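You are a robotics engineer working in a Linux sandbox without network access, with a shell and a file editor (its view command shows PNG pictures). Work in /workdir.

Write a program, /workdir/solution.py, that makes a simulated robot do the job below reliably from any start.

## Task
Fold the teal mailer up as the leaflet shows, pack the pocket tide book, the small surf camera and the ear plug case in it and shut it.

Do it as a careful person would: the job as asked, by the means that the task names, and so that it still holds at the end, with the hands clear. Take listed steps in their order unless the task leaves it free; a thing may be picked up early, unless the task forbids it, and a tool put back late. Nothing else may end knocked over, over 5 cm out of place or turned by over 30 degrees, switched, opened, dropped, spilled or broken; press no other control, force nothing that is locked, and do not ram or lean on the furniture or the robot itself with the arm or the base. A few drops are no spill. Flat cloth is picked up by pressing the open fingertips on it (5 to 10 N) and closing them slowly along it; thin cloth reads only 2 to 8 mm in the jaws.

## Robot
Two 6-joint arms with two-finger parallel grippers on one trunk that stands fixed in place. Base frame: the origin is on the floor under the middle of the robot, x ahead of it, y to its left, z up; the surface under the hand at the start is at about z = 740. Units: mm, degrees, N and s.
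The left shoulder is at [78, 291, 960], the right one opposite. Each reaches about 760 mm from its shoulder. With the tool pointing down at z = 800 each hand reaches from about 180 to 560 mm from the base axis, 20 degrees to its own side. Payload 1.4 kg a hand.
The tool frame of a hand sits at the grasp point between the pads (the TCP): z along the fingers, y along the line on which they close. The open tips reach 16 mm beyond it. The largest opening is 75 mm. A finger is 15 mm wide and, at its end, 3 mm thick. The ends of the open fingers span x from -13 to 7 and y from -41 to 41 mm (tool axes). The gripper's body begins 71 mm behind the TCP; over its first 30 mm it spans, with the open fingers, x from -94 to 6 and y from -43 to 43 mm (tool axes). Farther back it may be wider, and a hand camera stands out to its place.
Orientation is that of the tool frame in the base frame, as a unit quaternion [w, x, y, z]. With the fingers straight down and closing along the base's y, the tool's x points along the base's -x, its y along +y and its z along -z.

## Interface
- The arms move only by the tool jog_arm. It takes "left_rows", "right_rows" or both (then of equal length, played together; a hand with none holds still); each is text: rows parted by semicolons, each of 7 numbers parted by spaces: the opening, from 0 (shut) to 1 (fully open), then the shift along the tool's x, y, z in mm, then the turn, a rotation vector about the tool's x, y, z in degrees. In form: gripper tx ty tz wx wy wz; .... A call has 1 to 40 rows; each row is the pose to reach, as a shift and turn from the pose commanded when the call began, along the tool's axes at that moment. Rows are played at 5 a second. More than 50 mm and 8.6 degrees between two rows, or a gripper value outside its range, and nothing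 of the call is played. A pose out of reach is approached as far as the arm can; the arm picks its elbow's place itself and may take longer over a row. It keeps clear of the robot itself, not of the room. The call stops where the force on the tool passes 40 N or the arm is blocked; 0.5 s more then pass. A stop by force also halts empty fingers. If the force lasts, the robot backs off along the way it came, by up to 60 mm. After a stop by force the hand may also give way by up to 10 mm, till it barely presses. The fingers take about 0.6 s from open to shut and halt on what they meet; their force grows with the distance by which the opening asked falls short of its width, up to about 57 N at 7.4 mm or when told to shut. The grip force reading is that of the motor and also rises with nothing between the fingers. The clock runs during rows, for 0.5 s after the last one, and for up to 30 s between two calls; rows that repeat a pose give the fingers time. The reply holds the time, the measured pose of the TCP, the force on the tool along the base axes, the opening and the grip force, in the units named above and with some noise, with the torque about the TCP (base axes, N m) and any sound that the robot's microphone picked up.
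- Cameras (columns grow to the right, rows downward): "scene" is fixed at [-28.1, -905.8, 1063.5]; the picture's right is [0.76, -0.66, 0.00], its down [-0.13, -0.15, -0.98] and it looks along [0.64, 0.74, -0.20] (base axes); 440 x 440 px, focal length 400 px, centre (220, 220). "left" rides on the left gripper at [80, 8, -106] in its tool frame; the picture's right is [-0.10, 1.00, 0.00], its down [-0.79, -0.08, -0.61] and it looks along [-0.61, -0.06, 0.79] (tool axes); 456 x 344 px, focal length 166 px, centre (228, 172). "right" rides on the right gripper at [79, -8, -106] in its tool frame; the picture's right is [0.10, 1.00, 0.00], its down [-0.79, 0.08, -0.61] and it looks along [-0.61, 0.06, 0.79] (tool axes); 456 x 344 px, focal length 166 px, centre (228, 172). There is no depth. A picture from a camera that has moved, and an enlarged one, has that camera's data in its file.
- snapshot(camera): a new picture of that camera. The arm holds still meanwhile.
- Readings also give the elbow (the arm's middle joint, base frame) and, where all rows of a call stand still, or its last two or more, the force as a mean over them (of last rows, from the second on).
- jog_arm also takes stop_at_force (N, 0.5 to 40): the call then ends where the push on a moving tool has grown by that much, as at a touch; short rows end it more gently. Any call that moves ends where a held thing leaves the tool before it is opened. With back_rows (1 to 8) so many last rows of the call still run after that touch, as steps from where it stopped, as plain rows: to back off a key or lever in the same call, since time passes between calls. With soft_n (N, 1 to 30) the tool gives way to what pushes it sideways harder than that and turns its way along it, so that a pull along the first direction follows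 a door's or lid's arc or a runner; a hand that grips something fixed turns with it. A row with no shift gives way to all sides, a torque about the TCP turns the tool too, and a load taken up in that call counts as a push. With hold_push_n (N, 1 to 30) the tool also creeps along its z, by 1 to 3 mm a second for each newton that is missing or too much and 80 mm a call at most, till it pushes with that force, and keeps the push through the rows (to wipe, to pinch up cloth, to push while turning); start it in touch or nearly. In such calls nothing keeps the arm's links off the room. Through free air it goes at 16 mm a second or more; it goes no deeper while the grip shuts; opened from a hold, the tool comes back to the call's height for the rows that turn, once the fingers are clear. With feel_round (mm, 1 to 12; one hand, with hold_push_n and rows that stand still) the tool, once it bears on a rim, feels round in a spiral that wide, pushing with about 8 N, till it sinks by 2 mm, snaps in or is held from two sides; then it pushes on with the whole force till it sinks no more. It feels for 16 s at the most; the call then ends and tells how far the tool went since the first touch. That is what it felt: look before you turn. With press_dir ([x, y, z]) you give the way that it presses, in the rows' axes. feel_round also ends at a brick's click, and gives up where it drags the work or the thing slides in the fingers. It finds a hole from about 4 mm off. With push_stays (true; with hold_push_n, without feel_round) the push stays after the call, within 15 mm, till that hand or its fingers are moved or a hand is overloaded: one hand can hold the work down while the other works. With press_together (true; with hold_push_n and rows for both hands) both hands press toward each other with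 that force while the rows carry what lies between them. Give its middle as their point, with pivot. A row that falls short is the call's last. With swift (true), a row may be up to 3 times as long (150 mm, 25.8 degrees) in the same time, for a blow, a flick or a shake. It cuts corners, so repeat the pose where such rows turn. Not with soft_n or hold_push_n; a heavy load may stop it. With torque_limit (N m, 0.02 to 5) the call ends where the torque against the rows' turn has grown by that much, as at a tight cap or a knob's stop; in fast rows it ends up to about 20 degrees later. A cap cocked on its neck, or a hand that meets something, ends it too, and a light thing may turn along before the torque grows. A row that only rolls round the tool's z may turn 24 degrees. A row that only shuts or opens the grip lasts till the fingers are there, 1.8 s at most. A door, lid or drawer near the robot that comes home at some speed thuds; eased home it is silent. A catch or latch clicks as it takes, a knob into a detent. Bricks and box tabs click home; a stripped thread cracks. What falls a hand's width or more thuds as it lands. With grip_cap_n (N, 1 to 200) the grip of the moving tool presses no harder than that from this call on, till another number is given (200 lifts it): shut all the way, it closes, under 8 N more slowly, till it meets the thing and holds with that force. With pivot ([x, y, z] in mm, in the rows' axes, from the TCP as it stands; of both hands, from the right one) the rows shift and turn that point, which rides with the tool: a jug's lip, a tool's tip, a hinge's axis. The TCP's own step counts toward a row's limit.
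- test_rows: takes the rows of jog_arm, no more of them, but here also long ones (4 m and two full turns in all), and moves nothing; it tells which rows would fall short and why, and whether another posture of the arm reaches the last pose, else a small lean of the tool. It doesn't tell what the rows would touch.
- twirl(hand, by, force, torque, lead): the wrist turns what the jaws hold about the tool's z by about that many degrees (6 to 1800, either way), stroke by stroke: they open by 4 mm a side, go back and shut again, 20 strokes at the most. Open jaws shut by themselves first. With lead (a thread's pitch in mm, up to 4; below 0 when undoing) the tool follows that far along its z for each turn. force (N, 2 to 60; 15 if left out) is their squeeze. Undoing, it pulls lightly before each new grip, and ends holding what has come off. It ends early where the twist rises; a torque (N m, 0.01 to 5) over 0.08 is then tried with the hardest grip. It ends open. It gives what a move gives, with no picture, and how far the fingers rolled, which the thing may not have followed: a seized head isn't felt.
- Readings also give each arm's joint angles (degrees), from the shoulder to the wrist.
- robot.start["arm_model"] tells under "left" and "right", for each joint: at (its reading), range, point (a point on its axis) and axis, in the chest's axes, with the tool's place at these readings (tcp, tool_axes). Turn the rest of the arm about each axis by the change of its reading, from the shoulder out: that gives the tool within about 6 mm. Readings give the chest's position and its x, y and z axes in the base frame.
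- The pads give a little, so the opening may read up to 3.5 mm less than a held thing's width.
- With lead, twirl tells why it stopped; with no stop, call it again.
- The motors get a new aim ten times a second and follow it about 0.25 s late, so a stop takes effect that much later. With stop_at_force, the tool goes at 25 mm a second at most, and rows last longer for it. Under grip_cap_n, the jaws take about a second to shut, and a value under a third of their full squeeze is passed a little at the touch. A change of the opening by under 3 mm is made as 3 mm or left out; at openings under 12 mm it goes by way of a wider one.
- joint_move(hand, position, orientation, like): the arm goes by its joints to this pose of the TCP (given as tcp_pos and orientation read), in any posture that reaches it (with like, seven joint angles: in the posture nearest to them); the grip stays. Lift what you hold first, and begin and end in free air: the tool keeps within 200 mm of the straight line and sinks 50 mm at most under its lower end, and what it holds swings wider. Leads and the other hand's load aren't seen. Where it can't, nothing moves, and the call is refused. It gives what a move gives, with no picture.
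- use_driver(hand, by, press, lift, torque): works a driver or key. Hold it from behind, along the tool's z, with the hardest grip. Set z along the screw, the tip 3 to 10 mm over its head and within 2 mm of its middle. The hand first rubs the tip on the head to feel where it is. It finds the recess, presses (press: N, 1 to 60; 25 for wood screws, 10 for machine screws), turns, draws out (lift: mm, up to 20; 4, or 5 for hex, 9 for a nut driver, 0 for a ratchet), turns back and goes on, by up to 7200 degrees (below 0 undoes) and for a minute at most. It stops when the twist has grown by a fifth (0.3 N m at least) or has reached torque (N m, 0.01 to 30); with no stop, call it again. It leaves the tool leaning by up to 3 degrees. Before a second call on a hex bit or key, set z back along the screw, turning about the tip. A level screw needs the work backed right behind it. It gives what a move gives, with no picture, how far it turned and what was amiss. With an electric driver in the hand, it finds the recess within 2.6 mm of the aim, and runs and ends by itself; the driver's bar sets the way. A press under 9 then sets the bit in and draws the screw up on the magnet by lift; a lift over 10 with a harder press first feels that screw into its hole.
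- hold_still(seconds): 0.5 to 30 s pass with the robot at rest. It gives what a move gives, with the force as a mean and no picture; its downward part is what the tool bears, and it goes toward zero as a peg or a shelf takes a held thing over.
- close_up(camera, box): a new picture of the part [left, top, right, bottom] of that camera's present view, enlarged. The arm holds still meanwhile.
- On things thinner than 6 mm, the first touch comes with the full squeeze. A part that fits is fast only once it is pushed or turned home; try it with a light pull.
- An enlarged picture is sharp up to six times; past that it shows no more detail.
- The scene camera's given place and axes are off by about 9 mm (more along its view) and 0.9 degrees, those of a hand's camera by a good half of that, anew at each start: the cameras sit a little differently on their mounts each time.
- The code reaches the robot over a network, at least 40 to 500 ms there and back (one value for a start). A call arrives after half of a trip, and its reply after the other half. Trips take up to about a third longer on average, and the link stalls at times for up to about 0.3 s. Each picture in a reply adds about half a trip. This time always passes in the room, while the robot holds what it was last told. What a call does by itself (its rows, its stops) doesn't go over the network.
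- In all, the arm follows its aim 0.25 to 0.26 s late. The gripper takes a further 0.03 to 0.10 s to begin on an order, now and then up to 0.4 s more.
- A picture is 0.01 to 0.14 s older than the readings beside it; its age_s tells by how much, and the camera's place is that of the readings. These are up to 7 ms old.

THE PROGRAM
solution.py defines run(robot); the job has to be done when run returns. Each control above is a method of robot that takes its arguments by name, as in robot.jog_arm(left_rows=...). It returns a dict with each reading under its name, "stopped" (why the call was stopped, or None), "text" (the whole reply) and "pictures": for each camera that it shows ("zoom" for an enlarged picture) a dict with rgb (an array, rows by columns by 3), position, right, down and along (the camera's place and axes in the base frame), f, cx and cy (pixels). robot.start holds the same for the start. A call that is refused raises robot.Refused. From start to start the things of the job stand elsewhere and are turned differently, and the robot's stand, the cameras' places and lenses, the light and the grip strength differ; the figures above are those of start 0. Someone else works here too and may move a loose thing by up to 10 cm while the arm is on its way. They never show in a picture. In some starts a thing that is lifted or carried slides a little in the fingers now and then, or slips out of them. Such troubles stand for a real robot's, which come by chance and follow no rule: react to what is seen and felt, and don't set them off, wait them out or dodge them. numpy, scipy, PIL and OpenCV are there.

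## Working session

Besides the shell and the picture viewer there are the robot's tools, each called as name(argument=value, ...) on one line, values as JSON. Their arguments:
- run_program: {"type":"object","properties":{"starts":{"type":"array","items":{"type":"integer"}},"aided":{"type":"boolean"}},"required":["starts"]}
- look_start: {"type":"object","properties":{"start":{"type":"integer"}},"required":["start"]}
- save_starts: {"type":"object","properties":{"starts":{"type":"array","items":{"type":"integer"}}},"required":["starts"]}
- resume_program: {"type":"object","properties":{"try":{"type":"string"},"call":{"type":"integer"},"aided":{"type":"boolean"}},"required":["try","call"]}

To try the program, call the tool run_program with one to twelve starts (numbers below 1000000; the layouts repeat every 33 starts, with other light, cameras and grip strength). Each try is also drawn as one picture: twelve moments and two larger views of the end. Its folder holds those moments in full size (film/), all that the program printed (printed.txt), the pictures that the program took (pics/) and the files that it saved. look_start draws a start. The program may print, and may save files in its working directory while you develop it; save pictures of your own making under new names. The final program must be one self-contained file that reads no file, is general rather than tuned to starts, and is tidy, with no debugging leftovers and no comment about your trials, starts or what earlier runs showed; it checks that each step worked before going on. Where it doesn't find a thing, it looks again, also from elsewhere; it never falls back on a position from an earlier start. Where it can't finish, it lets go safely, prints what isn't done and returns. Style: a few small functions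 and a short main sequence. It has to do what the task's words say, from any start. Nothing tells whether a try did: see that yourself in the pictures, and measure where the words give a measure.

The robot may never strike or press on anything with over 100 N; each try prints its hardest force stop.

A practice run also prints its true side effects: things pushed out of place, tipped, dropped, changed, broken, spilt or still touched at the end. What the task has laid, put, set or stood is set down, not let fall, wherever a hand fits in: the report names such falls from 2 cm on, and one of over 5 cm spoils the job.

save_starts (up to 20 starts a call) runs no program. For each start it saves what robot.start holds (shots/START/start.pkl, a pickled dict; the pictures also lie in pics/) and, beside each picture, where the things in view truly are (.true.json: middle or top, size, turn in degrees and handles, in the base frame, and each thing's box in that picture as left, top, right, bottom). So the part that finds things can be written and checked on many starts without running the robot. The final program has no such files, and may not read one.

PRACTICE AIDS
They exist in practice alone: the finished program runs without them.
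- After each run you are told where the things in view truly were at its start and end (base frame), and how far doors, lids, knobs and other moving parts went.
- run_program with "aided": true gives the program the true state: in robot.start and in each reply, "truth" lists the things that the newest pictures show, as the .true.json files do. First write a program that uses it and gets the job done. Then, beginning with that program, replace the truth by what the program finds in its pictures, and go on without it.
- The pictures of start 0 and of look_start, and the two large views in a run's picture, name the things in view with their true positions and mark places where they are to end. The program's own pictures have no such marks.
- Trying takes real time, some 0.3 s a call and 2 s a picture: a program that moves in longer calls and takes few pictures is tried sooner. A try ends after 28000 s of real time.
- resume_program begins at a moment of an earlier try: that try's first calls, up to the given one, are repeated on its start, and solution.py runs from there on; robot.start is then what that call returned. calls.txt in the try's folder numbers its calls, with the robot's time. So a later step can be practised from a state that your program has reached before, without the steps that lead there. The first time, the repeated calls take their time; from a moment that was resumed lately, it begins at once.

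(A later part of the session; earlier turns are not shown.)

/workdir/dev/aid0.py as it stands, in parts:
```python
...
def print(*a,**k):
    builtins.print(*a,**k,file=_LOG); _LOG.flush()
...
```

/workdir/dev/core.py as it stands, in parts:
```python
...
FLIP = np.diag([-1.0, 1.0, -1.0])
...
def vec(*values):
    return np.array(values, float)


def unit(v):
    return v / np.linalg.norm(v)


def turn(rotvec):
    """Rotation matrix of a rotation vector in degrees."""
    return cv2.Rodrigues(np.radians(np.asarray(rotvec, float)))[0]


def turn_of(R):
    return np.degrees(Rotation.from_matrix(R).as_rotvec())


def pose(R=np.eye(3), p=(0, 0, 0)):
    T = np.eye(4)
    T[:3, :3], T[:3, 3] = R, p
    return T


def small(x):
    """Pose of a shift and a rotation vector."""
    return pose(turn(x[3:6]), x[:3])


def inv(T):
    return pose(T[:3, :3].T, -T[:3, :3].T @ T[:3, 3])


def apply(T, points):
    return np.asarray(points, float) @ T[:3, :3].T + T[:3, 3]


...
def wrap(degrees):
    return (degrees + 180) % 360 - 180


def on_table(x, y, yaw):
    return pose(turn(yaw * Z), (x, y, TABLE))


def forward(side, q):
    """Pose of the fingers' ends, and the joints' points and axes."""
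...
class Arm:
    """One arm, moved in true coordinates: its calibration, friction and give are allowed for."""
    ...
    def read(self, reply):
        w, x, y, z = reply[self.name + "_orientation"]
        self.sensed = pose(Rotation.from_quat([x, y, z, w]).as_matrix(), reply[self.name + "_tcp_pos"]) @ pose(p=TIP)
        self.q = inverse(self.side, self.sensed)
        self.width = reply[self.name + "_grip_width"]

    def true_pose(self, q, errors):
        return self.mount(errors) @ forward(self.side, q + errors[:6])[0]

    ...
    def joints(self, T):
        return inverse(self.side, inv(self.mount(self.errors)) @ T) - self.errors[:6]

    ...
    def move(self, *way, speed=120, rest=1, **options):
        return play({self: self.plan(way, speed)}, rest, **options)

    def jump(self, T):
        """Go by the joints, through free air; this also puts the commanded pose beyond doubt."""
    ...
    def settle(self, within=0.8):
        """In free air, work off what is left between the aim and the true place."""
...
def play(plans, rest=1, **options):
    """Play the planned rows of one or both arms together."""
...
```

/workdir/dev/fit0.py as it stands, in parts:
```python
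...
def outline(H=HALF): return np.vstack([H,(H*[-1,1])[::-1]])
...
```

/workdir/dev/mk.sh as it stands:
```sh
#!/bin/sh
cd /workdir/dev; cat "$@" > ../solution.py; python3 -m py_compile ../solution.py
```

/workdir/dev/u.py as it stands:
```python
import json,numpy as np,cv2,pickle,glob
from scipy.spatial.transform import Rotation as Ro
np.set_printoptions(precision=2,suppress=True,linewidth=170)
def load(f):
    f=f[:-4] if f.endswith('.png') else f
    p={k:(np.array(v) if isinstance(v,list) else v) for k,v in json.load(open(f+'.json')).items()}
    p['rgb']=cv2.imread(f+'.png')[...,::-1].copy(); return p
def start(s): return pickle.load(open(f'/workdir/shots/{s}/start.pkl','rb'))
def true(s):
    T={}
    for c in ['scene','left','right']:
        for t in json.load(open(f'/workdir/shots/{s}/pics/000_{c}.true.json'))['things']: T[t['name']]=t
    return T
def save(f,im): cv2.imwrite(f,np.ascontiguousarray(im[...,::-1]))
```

View /workdir/start0/pics/000_scene.png

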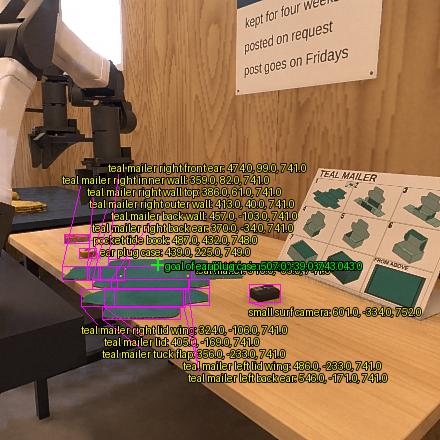

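View /workdir/start0/pics/000_left.png

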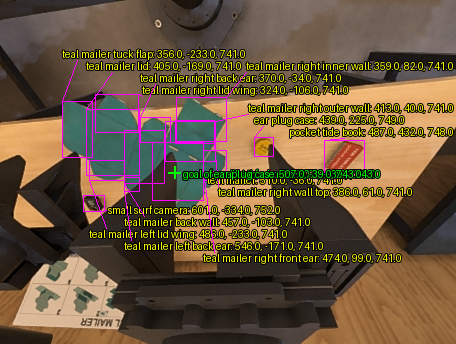

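```bash
cd /workdir; ls v runs/013_start14 runs/013_start14/film; python3 -c "
import json
for t in json.load(open('shots/0/pics/000_scene.true.json'))['things']: print(t)
"; cat dev/sheet.py
```

```text
runs/013_start14:
calls.txt
data.pkl
film
film.png
log.pkl
log.txt
pics
printed.txt
solution.py

runs/013_start14/film:
00_0s.png
01_17s.png
02_34s.png
03_53s.png
04_72s.png
05_89s.png
06_112s.png
07_133s.png
08_157s.png
09_185s.png
10_218s.png
11_255s.png

v:
a.png
b.png
{'name': 'teal mailer', 'centre': [510.0, -36.0, 741.0], 'size': [181.0, 108.0, 3.0], 'yaw': 142.0, 'tilt': 0, 'foot_top_z': [740.0, 743.0], 'box': [116, 266, 191, 279]}
{'name': 'pocket tide book', 'centre': [487.0, 432.0, 748.0], 'size': [80.0, 52.0, 16.0], 'yaw': -22.0, 'tilt': 0, 'foot_top_z': [740.0, 756.0], 'box': [64, 234, 89, 243]}
{'name': 'teal mailer inside', 'top': [507.0, -39.0, 743.0], 'size': [137.0, 81.0], 'yaw': 142.0}
{'name': 'small surf camera', 'centre': [601.0, -334.0, 752.0], 'size': [58.0, 40.0, 24.0], 'yaw': -12.0, 'tilt': 0, 'foot_top_z': [740.0, 764.0], 'box': [249, 284, 280, 302]}
{'name': 'ear plug case', 'centre': [439.0, 225.0, 749.0], 'size': [46.0, 46.0, 18.0], 'yaw': 54.0, 'tilt': 0, 'foot_top_z': [740.0, 758.0], 'box': [79, 248, 96, 258]}
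{'name': 'teal mailer right lid wing', 'centre': [324.0, -106.0, 741.0], 'handles': [[300.0, -100.0, 741.0]], 'moves': 'turns', 'axis': [0.62, 0.79, 0.0], 'pivot': [344.0, -119.0, 741.0], 'now': 0.0, 'shut_open': [90.0, 0.0], 'box': [81, 289, 114, 306]}
{'name': 'teal mailer right back ear', 'centre': [370.0, -34.0, 741.0], 'handles': [[359.0, -19.0, 741.0]], 'moves': 'turns', 'axis': [0.62, 0.79, 0.0], 'pivot': [388.0, -50.0, 741.0], 'now': 0.0, 'shut_open': [90.0, 0.0], 'box': [92, 279, 117, 289]}
{'name': 'teal mailer lid', 'centre': [405.0, -169.0, 741.0], 'moves': 'turns', 'axis': [-0.79, 0.62, 0.0], 'pivot': [438.0, -128.0, 741.0], 'now': -0.0, 'shut_open': [90.0, 0.0], 'box': [104, 288, 185, 307]}
{'name': 'teal mailer back wall', 'centre': [457.0, -103.0, 741.0], 'moves': 'turns', 'axis': [-0.79, 0.62, 0.0], 'pivot': [477.0, -79.0, 741.0], 'now': -0.0, 'shut_open': [90.0, 0.0], 'box': [111, 279, 189, 289]}
{'name': 'teal mailer tuck flap', 'centre': [356.0, -233.0, 741.0], 'handles': [[344.0, -248.0, 741.0]], 'moves': 'turns', 'axis': [-0.79, 0.62, 0.0], 'pivot': [373.0, -210.0, 741.0], 'now': -0.0, 'shut_open': [90.0, 0.0], 'box': [102, 306, 180, 319]}
{'name': 'teal mailer right outer wall', 'centre': [413.0, 40.0, 741.0], 'moves': 'turns', 'axis': [0.62, 0.79, 0.0], 'pivot': [438.0, 20.0, 741.0], 'now': -0.0, 'shut_open': [90.0, 0.0], 'box': [89, 266, 124, 280]}
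{'name': 'teal mailer right wall top', 'centre': [386.0, 61.0, 741.0], 'moves': 'turns', 'axis': [0.62, 0.79, 0.0], 'pivot': [389.0, 59.0, 741.0], 'now': -0.0, 'shut_open': [90.0, 0.0], 'box': [87, 266, 100, 280]}
{'name': 'teal mailer right inner wall', 'centre': [359.0, 82.0, 741.0], 'handles': [[341.0, 97.0, 741.0]], 'moves': 'turns', 'axis': [0.62, 0.79, 0.0], 'pivot': [383.0, 63.0, 741.0], 'now': 0.0, 'shut_open': [90.0, 0.0], 'box': [62, 266, 98, 280]}
{'name': 'teal mailer left lid wing', 'centre': [486.0, -233.0, 741.0], 'handles': [[498.0, -255.0, 741.0]], 'moves': 'turns', 'axis': [-0.62, -0.79, 0.0], 'pivot': [469.0, -217.0, 741.0], 'now': 0.0, 'shut_open': [90.0, 0.0], 'box': [183, 288, 209, 305]}
{'name': 'teal mailer left back ear', 'centre': [546.0, -171.0, 741.0], 'handles': [[562.0, -179.0, 741.0]], 'moves': 'turns', 'axis': [-0.62, -0.79, 0.0], 'pivot': [526.0, -158.0, 741.0], 'now': 0.0, 'shut_open': [90.0, 0.0], 'box': [188, 279, 209, 288]}
{'name': 'teal mailer right front ear', 'centre': [474.0, 99.0, 741.0], 'handles': [[458.0, 107.0, 741.0]], 'moves': 'turns', 'axis': [0.62, 0.79, 0.0], 'pivot': [494.0, 86.0, 741.0], 'now': -0.0, 'shut_open': [90.0, 0.0], 'box': [108, 259, 129, 266]}
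import sys,glob
from PIL import Image, ImageDraw
# usage: sheet.py out cols width files...
out,cols,w=sys.argv[1],int(sys.argv[2]),int(sys.argv[3]); fs=sys.argv[4:]
ims=[Image.open(f).convert('RGB') for f in fs]
ims=[i.resize((w,round(i.height*w/i.width)),Image.LANCZOS) for i in ims]
rows=[ims[i:i+cols] for i in range(0,len(ims),cols)]
W=Image.new('RGB',(cols*w,sum(max(i.height for i in r) for r in rows)));y=0;k=0
for r in rows:
    for c,i in enumerate(r):
        ImageDraw.Draw(i).text((3,3),fs[k].split('/')[-1][:-4],fill='yellow');W.paste(i,(c*w,y));k+=1
    y+=max(i.height for i in r)
W.save(out)
```

```bash
cd /workdir; cat > dev/model.py <<'EOF'
# ---------------------------------------------------------------- the mailer

BOARD = 2.8


def box(x0, x1, y0, y1):
    return [(x0, y0), (x1, y0), (x1, y1), (x0, y1)]


def panels():
    """Each panel's parent, a point on its crease, the way it extends from there, and its outline.

    The mailer's frame lies under the middle of its floor: x to its right, y toward the lid."""
    tuck = [(75, 221.7), (75, 258), (72, 269), (65, 276), (55, 279)]
    table = {"floor": (None, (0, 0), X, box(-90.7, 90.7, -54, 54)),
             "front": ("floor", (0, -54), -Y, box(-87.4, 87.4, -117, -54)),
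             "back": ("floor", (0, 54), Y, box(-87.4, 87.4, 54, 117)),
             "lid": ("back", (0, 117), Y, box(-80.5, 80.5, 117, 221.7)),
             "tuck": ("lid", (0, 221.7), Y, tuck + [(-x, y) for x, y in tuck[::-1]])}
    ear = vec((87.4, 57.5), (133, 57.5), (136, 60), (136, 100), (111, 113.5), (87.4, 115))
    wing = vec((80, 118), (92, 121), (105, 130), (118, 144), (131, 163), (131, 196), (80, 213))
    inner = vec((160.5, -51), (222.5, -49), (222.5, 49), (160.5, 51))
    for s in (1, -1):
        for name, parent, crease, shape in (("front ear", "front", 87.4, ear * (1, -1)), ("back ear", "back", 87.4, ear),
                                            ("wing", "lid", 79.6, wing), ("outer", "floor", 90.7, box(90.7, 153.8, -56, 56)),
                                            ("top", ("outer", s), 153.8, box(153.8, 160.5, -52, 52)),
                                            ("inner", ("top", s), 160.5, inner)):
            table[name, s] = (parent, (s * crease, 0), s * X, np.asarray(shape) * (s, 1))
    return {name: (parent, vec(*at, BOARD / 2), way, np.c_[shape, np.full(len(shape), BOARD / 2)])
            for name, (parent, at, way, shape) in table.items()}


PANELS = panels()
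CREASES = [name for name in PANELS if name != "floor"]


class Mailer:
    """Where the mailer lies and how far each crease is folded."""

    def __init__(self, x, y, yaw):
        self.state = {"x": x, "y": y, "yaw": yaw, **{name: 0.0 for name in CREASES}}

    def __getitem__(self, name):
        return self.state[name]

    def but(self, changes):
        other = Mailer(0, 0, 0)
        other.state = {**self.state, **changes}
        return other

    @property
    def frame(self):
        return on_table(self["x"], self["y"], self["yaw"])

    def poses(self):
        """For each panel, the pose that takes its points on the flat blank to where they are now."""
        poses = {"floor": self.frame}
        for name in CREASES:
            parent, at, way, _ = PANELS[name]
            R = turn(self[name] * vec(way[1], -way[0], 0))
            poses[name] = poses[parent] @ pose(R, at - R @ at)
        return poses

    def shapes(self):
        return {name: apply(T, PANELS[name][3]) for name, T in self.poses().items()}


def rim_points(step=6):
    """Points along the edges of all panels: their panel, place and the edge's direction."""
    owners, points, ways = [], [], []
    for index, (_, _, _, shape) in enumerate(PANELS.values()):
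        for a, b in zip(shape, np.roll(shape, -1, 0)):
            count = int(np.linalg.norm(b - a) / step)
            for k in range(count):
                owners.append(index)
                points.append(a + (b - a) * (k + 0.5) / count)
                ways.append(unit(b - a))
    return np.array(owners), np.array(points), np.array(ways)


RIM_OWNER, RIM, RIM_WAY = rim_points()


def rim(mailer, points=RIM):
    T = np.array(list(mailer.poses().values()))[RIM_OWNER]
    return np.einsum("nij,nj->ni", T[:, :3, :3], points) + T[:, :3, 3]


EOF
python3 - <<'EOF'
import sys; sys.path.insert(0,'dev')
from u import *
import glob
for r in ['013_start14','013_start15']:
    m,D=pickle.load(open(f'runs/{r}/data.pkl','rb'))
    print(D[0][2].keys(), D[0][2]['f'],D[0][2]['cx'],D[0][2]['cy'],D[0][2]['rgb'].shape)
    Z=[d[2]['rgb'] for d in D if d[3] is None]
    save(f'v/z{r[-2:]}.png',np.hstack(Z))
print(start(0).keys(), start(0)['pictures']['left'].keys())
EOF
python3 dev/sheet.py v/a.png 1 912 v/z14.png v/z15.png
```

```text
dict_keys(['position', 'right', 'down', 'along', 'f', 'cx', 'cy', 'age_s', 'rgb']) 628.9 220.4 198.6 (344, 456, 3)
dict_keys(['position', 'right', 'down', 'along', 'f', 'cx', 'cy', 'age_s', 'rgb']) 628.9 220.4 198.6 (344, 456, 3)
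dict_keys(['stopped', 'text', 'time_s', 'left_tcp_pos', 'left_orientation', 'left_wrist_force', 'left_wrist_torque', 'left_grip_width', 'left_gripper_force', 'left_joint angles', 'left_elbow', 'right_tcp_pos', 'right_orientation', 'right_wrist_force', 'right_wrist_torque', 'right_grip_width', 'right_gripper_force', 'right_joint angles', 'right_elbow', 'chest position', 'chest axes', 'pictures', 'arm_model']) dict_keys(['position', 'right', 'down', 'along', 'f', 'cx', 'cy', 'age_s', 'rgb'])
```

View /workdir/v/a.png

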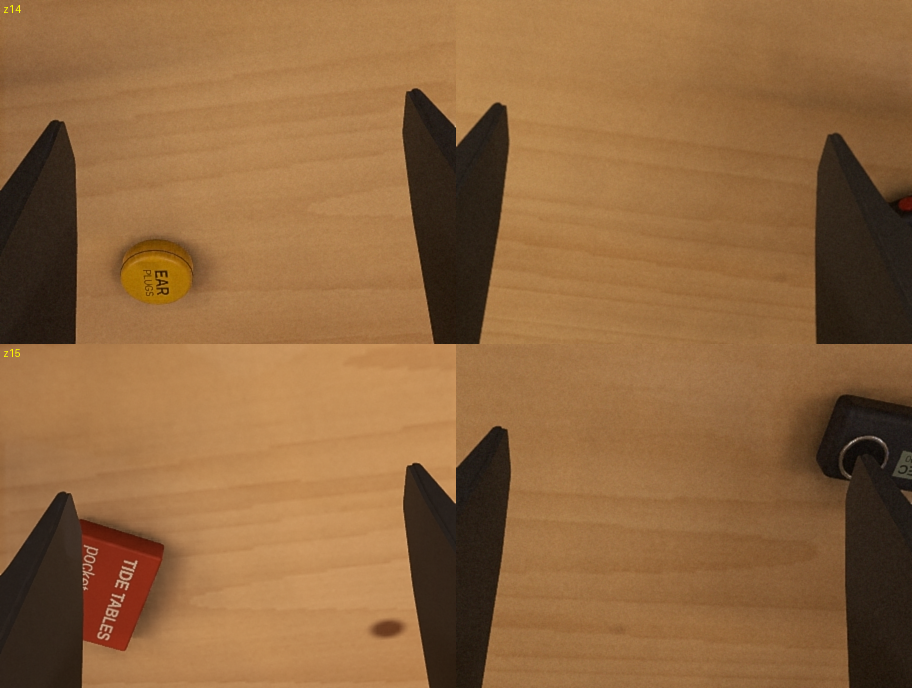

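```bash
cd /workdir; cat > dev/vis.py <<'EOF'
# ---------------------------------------------------------------- seeing

def camera_pose(picture):
    return pose(np.array([picture["right"], picture["down"], picture["along"]]).T, picture["position"])


class View:
    """A picture and the place from which it was taken."""

    def __init__(self, picture, at=None):
        self.rgb = np.asarray(picture["rgb"], np.float32)
        self.f, self.centre = picture["f"], vec(picture["cx"], picture["cy"]) - 0.5
        self.at = camera_pose(picture) if at is None else at

    def pixels(self, points, at=None):
        local = apply(inv(self.at if at is None else at), points)
        return self.centre + self.f * local[..., :2] / np.maximum(local[..., 2:], 1e-3)

    def colours(self, pixels):
        """Colours at a 2-D array of pixels; black outside of the picture."""
        pixels = np.clip(pixels, -9, 9999).astype(np.float32)
        return cv2.remap(self.rgb, pixels[..., 0], pixels[..., 1], cv2.INTER_LINEAR)

    def on_plane(self, pixels, z):
        rays = np.c_[(np.atleast_2d(pixels) - self.centre) / self.f, np.ones(len(np.atleast_2d(pixels)))] @ self.at[:3, :3].T
        return self.at[:3, 3] + rays * ((z - self.at[2, 3]) / rays[:, 2:])


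def look(arm):
    picture = arm.robot.snapshot(camera=arm.name)["pictures"][arm.name]
    view = View(picture, arm.at @ pose(turn(arm.errors[12:])) @ arm.lens)
    view.q = arm.q
    return view


def tealness(rgb):
    return (rgb[..., 1] - rgb[..., 0]) / (rgb[..., 1] + rgb[..., 0] + 20)


def sight_fingers(arm, zooms):
    """Set the camera's place on the hand by where the ends of the open fingers show in enlarged pictures."""
    view = View(zooms[0], arm.lens)
    light = cv2.GaussianBlur(np.max([np.asarray(zoom["rgb"], np.float32).max(2) for zoom in zooms], 0), (0, 0), 1)
    ends = vec((4.5, -38.4, 0), (4.5, 38.4, 0))
    found = []
    for u, v in view.pixels(ends).astype(int):
        left = max(u - 45, 0)
        patch = light[:v + 90, left:u + 45]
        dark = patch < (np.percentile(patch, 5) + np.median(patch[:v - 40])) / 2
        labels = cv2.connectedComponents(dark.astype(np.uint8))[1]
        rows, columns = np.nonzero(labels == np.bincount(labels[-1][dark[-1]], minlength=1).argmax())
        found.append((left + columns[rows <= rows.min() + 1].mean(), rows.min()))
    fit = least_squares(lambda shift: (view.pixels(ends + shift) - found).ravel(), np.zeros(3))
    if np.linalg.norm(fit.x) > 15 or np.abs(fit.fun).max() > 5:
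        return False
    arm.lens = pose(p=-fit.x) @ arm.lens
    return True


def covered(eye, points, mailer):
    """Which of the lines of sight from the eye through these points meet the mailer."""
    hit = np.zeros(len(points), bool)
    for name, T in mailer.poses().items():
        shape, start, ends = PANELS[name][3], apply(inv(T), eye), apply(inv(T), points)
        share = (BOARD / 2 - start[2]) / (ends[:, 2] - start[2] + 1e-9)
        at = start[:2] + share[:, None] * (ends[:, :2] - start[:2])
        sides = np.roll(shape, -1, 0)[:, :2] - shape[:, :2]
        cross = sides[:, 0] * (at[:, None, 1] - shape[:, 1]) - sides[:, 1] * (at[:, None, 0] - shape[:, 0])
        hit |= (share > 0) & (np.all(cross >= 0, 1) | np.all(cross <= 0, 1))
    return hit


def outline(view, mailer):
    """The rim points that lie on the mailer's outline in a view, on the face that sticks out, and their normals."""
    eye, points = view.at[:3, 3], rim(mailer)
    out = np.cross(points - eye, rim(mailer, RIM + RIM_WAY) - points)
    out /= np.linalg.norm(out, axis=1, keepdims=True)
    one, other = covered(eye, points + 3 * out, mailer), covered(eye, points - 3 * out, mailer)
    out *= np.where(one, -1, 1)[:, None]
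    up = rim(mailer, RIM + Z) - points
    face = RIM + np.sign(np.sum(up * out, 1))[:, None] * Z * BOARD / 2
    points = rim(mailer, face)
    pixels = view.pixels(points)
    along = view.pixels(rim(mailer, face + RIM_WAY)) - pixels
    normals = along[:, ::-1] * (1, -1) / (np.linalg.norm(along, axis=1, keepdims=True) + 1e-9)
    normals *= np.sign(np.sum(normals * (view.pixels(points + out) - pixels), 1))[:, None]
    return (one != other) & (apply(inv(view.at), points)[:, 2] > 30), face, pixels, normals


def trace(view, mailer, span):
    """Match the outline to the nearest borders of teal: which rim points, their face, where found, and normals."""
    usable, face, pixels, normals = outline(view, mailer)
    steps = np.arange(-span - 2, span + 2.1, 0.5)
    colours = view.colours(pixels[:, None] + steps[:, None] * normals[:, None])
    last = np.cumsum(np.clip((tealness(colours) - 0.06) / 0.1, -1, 1), 1).argmax(1)
    usable &= (last > 3) & (last < len(steps) - 5)
    last = np.clip(last, 4, len(steps) - 6)
    border = colours[np.arange(len(last))[:, None], last[:, None] + np.arange(-4, 6)]
    teal, beyond = border[:, :1], border[:, -1:]
    usable &= (tealness(teal[:, 0]) > 0.12) & (tealness(beyond[:, 0]) < 0.03) & (beyond[:, 0].max(1) > 70)
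    share = np.sum((border - beyond) * (teal - beyond), 2) / (np.sum((teal - beyond) ** 2, 2) + 1)
    offset = steps[last - 4] + (np.clip(share, 0, 1).sum(1) - 0.5) / 2
    return usable, face, (pixels + offset[:, None] * normals)[usable], normals[usable]


def place_camera(view, mailer, spans=(14, 8, 5, 3)):
    """Where the camera truly is, by the mailer's outline, and how many points agree."""
    for span in spans:
        usable, face, found, normals = trace(view, mailer, span)
        if usable.sum() < 20:
            return 0
        points = rim(mailer, face)[usable]
        fit = least_squares(lambda x: np.sum((view.pixels(points, view.at @ small(x)) - found) * normals, 1),
                            np.zeros(6), loss="cauchy", f_scale=span / 6)
        view.at = view.at @ small(fit.x)
    return int(np.sum(np.abs(fit.fun) < 0.7))


def table_map(views, feature, z, step):
    """Mean of a colour feature over the views, on a grid at height z: rows along x from 100, columns along y from -700."""
    grid = np.stack(np.meshgrid(np.arange(100, 850, step), np.arange(-700, 700, step), [z], indexing="ij"), -1)[:, :, 0]
    total, weight = 0, 0.1
    for view in views:
        colours = view.colours(view.pixels(grid))
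        lit = colours.max(2) > 55
        total, weight = total + feature(colours) * lit, weight + lit
    return (total / weight).astype(np.float32)


def find_blank(views, step=5):
    """The flat blank's place: where its shape best covers what is teal."""
    teal = table_map(views, lambda rgb: np.clip((tealness(rgb) - 0.06) / 0.08, -1, 1), TABLE + BOARD, step)
    teal, best = np.pad(teal, 64), (-np.inf,)
    for yaw in range(-180, 180, 4):
        stencil = np.zeros((129, 129), np.uint8)
        for shape in Mailer(0, 0, yaw).shapes().values():
            cv2.fillConvexPoly(stencil, np.round(shape[:, 1::-1] / step + 64).astype(np.int32), 1)
        stencil = 2.0 * stencil - cv2.dilate(stencil, np.ones((9, 9)))
        _, score, _, (column, row) = cv2.minMaxLoc(cv2.matchTemplate(teal, stencil.astype(np.float32), cv2.TM_CCORR))
        best = max(best, (score / np.abs(stencil).sum(), 100 + row * step, column * step - 700, yaw))
    return Mailer(*best[1:]) if best[0] > 0.25 else None


def calibrate(arms, views, mailer):
    """Fit both arms' errors and the blank's place to views whose cameras were placed by the blank."""
    spread = vec(*[3] * 6, 3, 3, 3, 0.7, 0.7, 0.7, 0.5, 0.5, 0.5)

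    def misfit(x):
        blank = on_table(*x[30:]) @ inv(mailer.frame)
        rest = [x[:30] / np.tile(spread, 2)]
        for arm, errors in zip(arms, (x[:15], x[15:30])):
            for view in views[arm]:
                hand = blank @ view.at @ inv(arm.lens) @ pose(turn(-errors[12:]))
                miss = inv(hand) @ arm.true_pose(view.q, errors)
                rest += [miss[:3, 3] / 1.2, turn_of(miss[:3, :3]) / 0.4]
        return np.concatenate(rest)

    fit = least_squares(misfit, np.r_[arms[0].errors, arms[1].errors, mailer["x"], mailer["y"], mailer["yaw"]],
                        loss="soft_l1", f_scale=1.5)
    for arm, errors in zip(arms, (fit.x[:15], fit.x[15:30])):
        arm.errors = errors
        arm.aim = arm.at
    note("calibration", fit.x, fit.fun[30:].reshape(-1, 6).std(0) * [1.2, 1.2, 1.2, .4, .4, .4])
    return Mailer(*fit.x[30:])


EOF
cat > dev/t1.py <<'EOF'
import sys,time; sys.path.insert(0,'/workdir/dev')
from u import *
for f in ['core','model','vis']: exec(open(f'/workdir/dev/{f}.py').read())
note=print
t=time.time()
for s in range(33):
    d=start(s);m=true(s)['teal mailer']
    V=[View(d['pictures'][h]) for h in ('left','right')]
    M=find_blank(V)
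    if M is None: print(s,'none'); continue
    print(s,round(M['x']-m['centre'][0]),round(M['y']-m['centre'][1]),wrap(M['yaw']-m['yaw']),[place_camera(v,M) for v in V],end=' | ')
print(time.time()-t)
EOF
python3 dev/t1.py
```

```text
0 -10 11 2.0 [173, 202] | 1 -3 5 -2.0 [168, 181] | 2 -13 1 0.0 [211, 192] | 3 -15 5 0.0 [214, 172] | 4 -2 20 1.0 [173, 198] | 5 7 -3 0.0 [128, 154] | 6 4 -5 0.0 [212, 211] | 7 -49 -4 -7.0 [157, 19] | 8 6 8 2.0 [197, 181] | 9 -4 2 4.0 [209, 212] | 10 5 17 -2.0 [133, 186] | 11 -1 3 0.0 [179, 203] | 12 2 -7 1.0 [110, 190] | 13 -13 0 -1.0 [193, 233] | 14 3 5 -2.0 [181, 209] | 15 23 -14 0.0 [214, 185] | 16 -9 -9 3.0 [137, 177] | 17 14 8 4.0 [203, 180] | 18 -13 -9 1.0 [187, 200] | 19 -19 -1 0.0 [175, 174] | 20 -7 2 0.0 [191, 77] | 21 -1 -3 0.0 [189, 194] | 22 10 -1 -1.0 [175, 149] | 23 -14 -6 -1.0 [189, 181] | 24 -2 -13 0.0 [165, 191] | 25 -10 -6 2.0 [184, 192] | 26 -9 12 1.0 [195, 180] | 27 20 -1 1.0 [155, 57] | 28 4 19 -1.0 [132, 162] | 29 5 15 2.0 [114, 127] | 30 -8 34 0.0 [39, 189] | 31 7 25 1.0 [77, 186] | 32 -4 -19 0.0 [209, 125] | 9.611351728439331
```

```bash
cd /workdir; cat > dev/survey.py <<'EOF'
def slanted(side, lean, pitch=0, roll=0):
    """Fingers down, leaning in from the arm's own side, tipped forward by pitch and rolled."""
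    return turn(-side * lean * X) @ turn(-pitch * Y) @ turn(-side * roll * Z) @ FLIP


def park(arm):
    arm.jump(pose(slanted(arm.side, 0), (270, 380 * arm.side, 930)))


def survey(robot, arms):
    """Find the flat blank, and calibrate both arms by looking at it from many postures."""
    for arm in arms:
        arm.lens = inv(arm.sensed) @ camera_pose(robot.start["pictures"][arm.name])
    mailer = find_blank([View(robot.start["pictures"][arm.name]) for arm in arms])
    for arm in arms:
        park(arm)
    views = {arm: [] for arm in arms}
    middle = np.clip(apply(mailer.frame, (0, 60, 0)), (360, -100, 0), (470, 100, 999))
    for arm in arms:
        zooms = []
        for lean, pitch, roll, shift in ((0, 0, 0, (-90, 60, 180)), (25, 20, 0, (-40, 0, 130)), (0, 25, 50, (-20, 70, 150)),
                                         (15, 0, 100, (0, 40, 140)), (50, 0, 85, (20, 20, 130)), (40, -10, 40, (-40, 60, 110)),
                                         (65, 15, 0, (-50, 90, 100)), (35, 0, -25, (-70, 10, 130))):
            arm.jump(pose(slanted(arm.side, lean, pitch, roll), middle + vec(*shift) * (1, arm.side, 1)))
            view = look(arm)
            guess = view.at
            count = place_camera(view, mailer, (24, 14, 8, 5, 3))
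            note(arm.name, count, (inv(guess) @ view.at)[:3, 3], turn_of((inv(guess) @ view.at)[:3, :3]))
            if count > 70:
                views[arm].append(view)
            if len(zooms) < 3:
                zooms.append(robot.close_up(camera=arm.name, box=[162, 115, 294, 215])["pictures"]["zoom"])
        before = arm.lens
        note("sight", sight_fingers(arm, zooms), (arm.lens - before)[:3, 3])
        park(arm)
    return calibrate(arms, views, mailer), views


EOF
cat > dev/aid.py <<'EOF'
import builtins, pickle
np.set_printoptions(precision=1, suppress=True, linewidth=200)
_LOG = open('log.txt', 'w')
_LAST = {'calls': 0}
def note(*a, **k):
    builtins.print(*a, **k, file=_LOG); _LOG.flush()
def truth(r):
    t = r.get('truth', [])
    t = t['things'] if isinstance(t, dict) else t
    return {x['name'].replace('teal mailer ', '').replace('teal ', ''): x for x in t}
NAMES = {'front wall': 'front', 'back wall': 'back', 'lid': 'lid', 'tuck flap': 'tuck'}
for _w, _s in (('right', 1), ('left', -1)):
    for _a, _b in (('front ear', 'front ear'), ('back ear', 'back ear'), ('lid wing', 'wing'), ('outer wall', 'outer'), ('wall top', 'top'), ('inner wall', 'inner')):
        NAMES[_w + ' ' + _a] = (_b, _s)
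def short(n): return n[:2] if isinstance(n, str) else ('R' if n[1] > 0 else 'L') + ''.join(w[0] for w in n[0].split())
def true_state(r):
    T = truth(r); s = {NAMES[n]: t['now'] for n, t in T.items() if n in NAMES}
    if 'mailer' in T: s.update(x=T['mailer']['centre'][0], y=T['mailer']['centre'][1], yaw=T['mailer']['yaw'])
    return s
def watch(reply, arms):
    _LAST['reply'] = reply
    if not _LAST.get('on'): return
    s = 't%.0f' % reply['time_s']
    for a in arms:
        s += ' %s%s e%s F%s w%.0f' % (a.name[0], a.at[:3, 3].round(1), (a.at - a.aim)[:3, 3].round(1), np.round(reply[a.name + '_wrist_force']), a.width)
    T = truth(reply)
    if 'mailer' in T:
        m = T['mailer']; s += ' M(%.0f %.0f %.0f t%d)' % (*m['centre'][:2], m['yaw'], m['tilt'])
    s += ' ' + ' '.join('%s%.0f' % (short(NAMES[n]), t['now']) for n, t in T.items() if n in NAMES and abs(t['now']) > .5)
    if reply['stopped']: s += ' STOP ' + str(reply['stopped'])[:80]
    for l in reply['text'].split('\n'):
        if not l.startswith(('left_', 'right_', 'time', 'chest', 'truth')) and 'joints allow' not in l and l.strip(): s += ' |' + l[:160]
    note(s)
def refresh(robot):
    r = robot.snapshot(camera='scene'); _LAST['on'] = True
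    return r
def save_state(arms, mailer):
    pickle.dump(([(a.errors, a.lens) for a in arms], mailer.state), open('state.pkl', 'wb'))

EOF
cat > dev/e9.py <<'EOF'
def run(robot):
    arms = L, R = Arm(robot, 'left'), Arm(robot, 'right')
    mailer, views = survey(robot, arms)
    note(mailer.state['x'], mailer['y'], mailer['yaw'], true_state(robot.start))
    save_state(arms, mailer)
    refresh(robot)
    M = mailer.frame
    # holder
    H = slanted(-1, 30)
    R.jump(pose(H, apply(M, (0, 20, 60))))
    R.move((pose(H, apply(M, (0, 20, 10))), 0), rest=3); R.settle()
    R.move((pose(H, apply(M, (0, 20, 4))), 0, -12 * Z), speed=30)
    # edge lifter: lower finger of the open jaw
    out = -M[:3, 1]
    def lifter(angle, radius, lean=68):
        z = -out * np.sin(np.radians(lean)) - Z * np.cos(np.radians(lean)); x = np.cross(out, Z); x *= -np.sign(x[0])
        Rm = np.array([x, np.cross(z, x), z]).T
        low = -np.sign(Rm[2, 1])
        d = out * np.cos(np.radians(angle)) + Z * np.sin(np.radians(angle))
        return pose(Rm, apply(M, (40, -54, 1.4)) + d * radius) @ pose(p=(0, -low * (10 + .9), 0)), d
    T, d = lifter(0, 70)
    L.jump(pose(p=50 * Z) @ T)
    L.move((pose(p=6 * Z) @ T, 20), rest=3); L.settle()
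    L.move((T, 20, -2 * Z), speed=30)
    T, d = lifter(0, 63)
    L.move((T, 20, -1 * Z - 7 * d), speed=30)
    for a in (5, 10, 20, 30, 45):
        T, d = lifter(a, 63)
        L.move((T, 20, -7 * d + 1 * Z), speed=30)
    L.move((lifter(45, 85)[0], 20), speed=30)
    look(L)
    for k in range(3): watch(robot.hold_still(seconds=5), [L])
EOF
sh dev/mk.sh core.py model.py vis.py survey.py aid.py e9.py
```

```text
(no output)
```

run_program(starts=[18], aided=true)

```text
start 18: the program ran to its end; ended at 76 s after 66 calls; force stops 0; side effects: lost mailer is still touched; picture: runs/014_start18/film.png
truly, at the start (base frame, mm): teal mailer middle [433.0, 79.0, 741.0], turned 175.0 degrees; pocket tide book middle [633.0, 312.0, 748.0], turned 135.0 degrees; teal mailer inside top [432.0, 75.0, 743.0], turned 175.0 degrees; small surf camera middle [420.0, -291.0, 752.0], turned 172.0 degrees; ear plug case middle [297.0, 305.0, 749.0], turned -176.0 degrees; teal mailer right back ear middle [315.0, 4.0, 741.0], turned to 0.0 degrees (shut 90.0, open 0.0); teal mailer right lid wing middle [316.0, -82.0, 741.0], turned to 0.0 degrees (shut 90.0, open 0.0); teal mailer right wall top middle [276.0, 92.0, 741.0], turned to -0.0 degrees (shut 90.0, open 0.0); teal mailer right inner wall middle [242.0, 95.0, 741.0], turned to -0.0 degrees (shut 90.0, open 0.0); teal mailer right outer wall middle [311.0, 89.0, 741.0], turned to -0.0 degrees (shut 90.0, open 0.0); teal mailer right front ear middle [329.0, 172.0, 741.0], turned to -0.0 degrees (shut 90.0, open 0.0); teal mailer back wall middle [426.0, -7.0, 741.0], turned to -0.0 degrees (shut 90.0, open 0.0); teal mailer lid middle [418.0, -90.0, 741.0], turned to -0.0 degrees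 (shut 90.0, open 0.0); teal mailer front wall middle [440.0, 164.0, 741.0], turned to 0.0 degrees (shut 90.0, open 0.0); teal mailer tuck flap middle [412.0, -170.0, 741.0], turned to -0.0 degrees (shut 90.0, open 0.0); teal mailer left lid wing middle [521.0, -99.0, 741.0], turned to 0.0 degrees (shut 90.0, open 0.0)
truly, at the end (base frame, mm): teal mailer middle [433.0, 78.0, 741.0], turned 176.0 degrees; pocket tide book middle [633.0, 312.0, 748.0], turned 135.0 degrees; teal mailer inside top [433.0, 74.0, 743.0], turned 176.0 degrees; small surf camera middle [420.0, -291.0, 752.0], turned 172.0 degrees; ear plug case middle [297.0, 305.0, 749.0], turned -176.0 degrees; teal mailer back wall middle [426.0, -8.0, 741.0], turned to 0.0 degrees (shut 90.0, open 0.0); teal mailer front wall middle [440.0, 163.0, 742.0], turned to 0.0 degrees (shut 90.0, open 0.0); teal mailer left outer wall middle [555.0, 68.0, 742.0], turned to 0.2 degrees (shut 90.0, open 0.0); teal mailer right front ear middle [329.0, 170.0, 742.0], turned to 0.0 degrees (shut 90.0, open 0.0); teal mailer left back ear middle [538.0, -15.0, 742.0], turned to 0.0 degrees (shut 90.0, open 0.0); teal mailer right back ear middle [316.0, 2.0, 742.0], turned to 0.0 degrees (shut 90.0, open 0.0); teal mailer right outer wall middle [311.0, 87.0, 741.0], turned to 0.0 degrees (shut 90.0, open 0.0); teal mailer lid middle [420.0, -91.0, 742.0], turned to -0.0 degrees (shut 90.0, open 0.0); teal mailer left front ear middle [550.0, 153.0, 742.0], turned to 0.0 degrees (shut 90.0, open 0.0); teal mailer left wall top middle [590.0, 66.0, 742.0], turned to -0.0 degrees (shut 90.0, open 0.0); teal mailer right wall top middle [276.0, 90.0, 742.0], turned to -0.0 degrees (shut 90.0, open 0.0)
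truly, parts that move: teal mailer right back ear turns from 90 (shut) to 0 (open) degrees: 0 at the start, 0 to 0 on the way, 0 at the end; teal mailer right lid wing turns from 90 (shut) to 0 (open) degrees: 0 at the start, 0 to 0 on the way, 0 at the end; teal mailer right wall top turns from 90 (shut) to 0 (open) degrees: -0 at the start, -0 to -0 on the way, -0 at the end; teal mailer right inner wall turns from 90 (shut) to 0 (open) degrees: -0 at the start, -0 to -0 on the way, -0 at the end; teal mailer right outer wall turns from 90 (shut) to 0 (open) degrees: -0 at the start, -0 to -0 on the way, 0 at the end; teal mailer right front ear turns from 90 (shut) to 0 (open) degrees: -0 at the start, -0 to -0 on the way, 0 at the end; teal mailer back wall turns from 90 (shut) to 0 (open) degrees: -0 at the start, -0 to -0 on the way, 0 at the end; teal mailer lid turns from 90 (shut) to 0 (open) degrees: -0 at the start, -0 to -0 on the way, -0 at the end
```

```bash
cd /workdir; cat runs/014_start18/log.txt; tail -22 runs/014_start18/calls.txt | cut -c1-150
```

```text
left 167 [-12.9 -11.3 -10.3] [-1.9 -0.1  0.4]
left 126 [ -7.5 -13.3 -12.7] [-1.9 -0.3  0.8]
left 133 [-17.1   7.1  -6.5] [-0.6  1.6  0.6]
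left 131 [-5.4 14.7  9.1] [0.6 0.6 1.3]
left 117 [-12.    2.3   7.9] [0.4 0.9 2.1]
left 127 [-12.6 -11.5   4.1] [-1.3  0.7  2.1]
left 131 [  0.1 -19.1 -10.2] [-1.6 -1.2  1.6]
left 134 [  0.8 -18.7  -6.1] [-1.9 -0.8  0.8]
sight True [-2.2  3.7  1.2]
right 201 [-11.8 -18.3  -9.1] [-3.3  4.9 -1.7]
right 129 [-11.6  -8.5 -19.5] [-2.5  5.3 -2. ]
right 162 [ 4.  -9.  -9.9] [-4.2  1.6 -2.1]
right 150 [11.2  1.4  4.1] [-2.2  0.2 -6. ]
right 134 [ 3.2  4.8 -3.3] [-1.7  3.3 -6. ]
right 142 [ -3.6 -12.8  -6.7] [-2.6  4.  -5.6]
right 116 [-12.4  -3.4 -22.6] [-1.   6.2 -4.2]
right 173 [-24.1  -9.7 -14.2] [-1.5  5.9 -2.9]
sight True [-2.9 -1.2  3.2]
calibration [ -1.1   0.6  -0.3  -1.5   0.7  -1.3   0.1   1.    5.3   0.1  -0.1   0.1   0.    0.   -0.    0.3   0.1  -0.   -4.3  -1.   -3.5  -0.1  -1.    4.3  -0.3  -0.    0.   -0.1   0.   -0.1 447.8  85.4 175.9] [1.5 1.8 1.1 0.3 0.2 0.2]
447.7706632259896 85.44867412647079 175.94869500180766 {('back ear', 1): 0.0, ('wing', 1): 0.0, ('top', 1): -0.0, ('inner', 1): -0.0, ('outer', 1): -0.0, ('front ear', 1): -0.0, 'back': -0.0, 'lid': -0.0, 'front': 0.0, 'tuck': -0.0, ('wing', -1): 0.0, 'x': 433.0, 'y': 79.0, 'yaw': 175.0}
t34 r[441.8  66.  804.2] e[-4.5  0.5  4.2] F[-5. -2.  0.] w75 M(433 79 175 t0) 
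t36 r[443.5  64.7 746.8] e[-2.9 -0.8 -3.2] F[-0.  0.  1.] w0 M(433 79 175 t0) 
t37 r[450.6  67.2 752.1] e[4.3 1.7 2.1] F[ 6.  4. -3.] w0 M(433 79 175 t0) 
t39 r[441.3  63.6 747.6] e[-5.  -1.9 -2.4] F[-3. -2. -1.] w0 M(433 79 175 t0) 
t40 r[453.4  68.4 755.9] e[7.  2.9 5.9] F[-4. -1.  2.] w0 M(433 79 175 t0) 
t41 r[453.4  62.8 743.4] e[ 7.  -2.7 -0.6] F[-2. -1. 14.] w0 M(433 79 175 t0) 
t43 l[415.8 210.  802.9] e[-0.6  2.1  1.4] F[-5. -1.  2.] w75 M(433 79 175 t0) 
t44 l[416.6 210.4 756.2] e[ 0.2  2.5 -1.4] F[-3.  0.  2.] w20 M(433 79 175 t0) 
t46 l[413.5 204.6 757. ] e[-2.8 -3.3 -0.5] F[ 2.  2. -2.] w20 M(433 79 175 t0) 
t47 l[417.3 207.  760. ] e[ 0.9 -0.9  2.5] F[-2.  0. -2.] w20 M(433 79 175 t0) 
t48 l[419.1 208.1 758.3] e[2.8 0.2 0.8] F[-2. -2.  1.] w20 M(433 79 175 t0) 
t49 l[417.4 208.5 752.8] e[1.1 0.6 1.3] F[-0.  1.  4.] w19 M(433 79 175 t0) 
t51 l[415.  200.3 754.8] e[-0.9 -0.6  3.2] F[2. 8. 0.] w20 M(433 78 175 t0) 
t52 l[411.2 181.4 763.9] e[ -4.7 -19.3   6.9] F[ 2.  1. -3.] w20 M(433 77 176 t0) 
t53 l[409.8 180.3 770.3] e[ -6.  -19.7   7.9] F[ 6.  3. -4.] w20 M(433 77 176 t0) 
t54 l[408.7 179.8 777. ] e[ -6.8 -17.4   4. ] F[ 2.  2. -2.] w20 M(433 77 176 t0) 
t55 l[410.4 177.7 781.3] e[ -4.9 -14.8  -1.7] F[ 4.  2. -2.] w20 M(433 77 176 t0) 
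t57 l[409.5 172.8 786.6] e[-5.1 -9.7 -9.5] F[ 3.  2. -2.] w20 M(433 77 176 t0) 
t58 l[417.9 197.2 812.1] e[ 2.3 -0.8  0.5] F[ 0. -1. -1.] w20 M(433 77 176 t0) 
t64 l[417.9 197.2 812.1] e[ 2.3 -0.8  0.5] F[ 0. -1. -2.] w20 M(433 78 176 t0) 
t70 l[417.9 197.2 812.1] e[ 2.3 -0.8  0.5] F[ 1. -1. -2.] w20 M(433 78 176 t0) 
t76 l[417.9 197.2 812.1] e[ 2.3 -0.8  0.5] F[ 0.  0. -2.] w20 M(433 78 176 t0) 
45 36.1 s jog_arm
46 37.3 s jog_arm
47 38.6 s jog_arm
48 39.9 s jog_arm
49 41.3 s jog_arm
50 42.9 s joint_move
51 44.5 s jog_arm
52 45.8 s jog_arm
53 47.0 s jog_arm
54 48.3 s jog_arm
55 49.3 s jog_arm
56 50.6 s jog_arm
57 51.7 s jog_arm
58 52.8 s jog_arm
59 54.1 s jog_arm
60 55.3 s jog_arm
61 56.8 s jog_arm
62 58.5 s jog_arm
63 58.6 s snapshot
64 64.3 s hold_still
65 69.9 s hold_still
66 75.6 s hold_still
```

```bash
cd /workdir; cat > dev/e10.py <<'EOF'
def run(robot):
    arms = L, R = Arm(robot, 'left'), Arm(robot, 'right')
    for a in arms: park(a)
    out = []
    for lean, roll in ((10, 0), (60, 0), (35, 90)):
        for a in arms: a.jump(pose(slanted(a.side, lean, 0, roll), (420, 130 * a.side, 800)))
        q0 = {a: a.joints(a.aim) for a in arms}
        sg = vec(1, 1, -1, 1, 1, 1); last = 0
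        for d, n in [(3, 3), (2.5, 1), (2, 1), (1.5, 1), (1, 1), (.5, 1), (0, 1), (-.3, 1), (-.6, 1), (-3, 8), (-2.5, 1), (-2, 1), (-1.5, 1), (-1, 1), (-.5, 1), (0, 1), (0, 1), (-2, 1), (0, 1), (-3, 1), (0, 1), (-3, 10), (0, 10)]:
            r = play({a: [(forward(a.side, q0[a] + sg * (last + (d - last) * (k + 1) / n))[0], 75) for k in range(n)] for a in arms}, rest=1)
            last = d
            out.append((lean, d, n, [(a.q - q0[a]) * sg for a in arms], [r[a.name + '_wrist_force'] for a in arms]))
    pickle.dump(out, open('id.pkl', 'wb'))
EOF
sh dev/mk.sh core.py model.py vis.py survey.py aid.py e10.py
```

```text
(no output)
```

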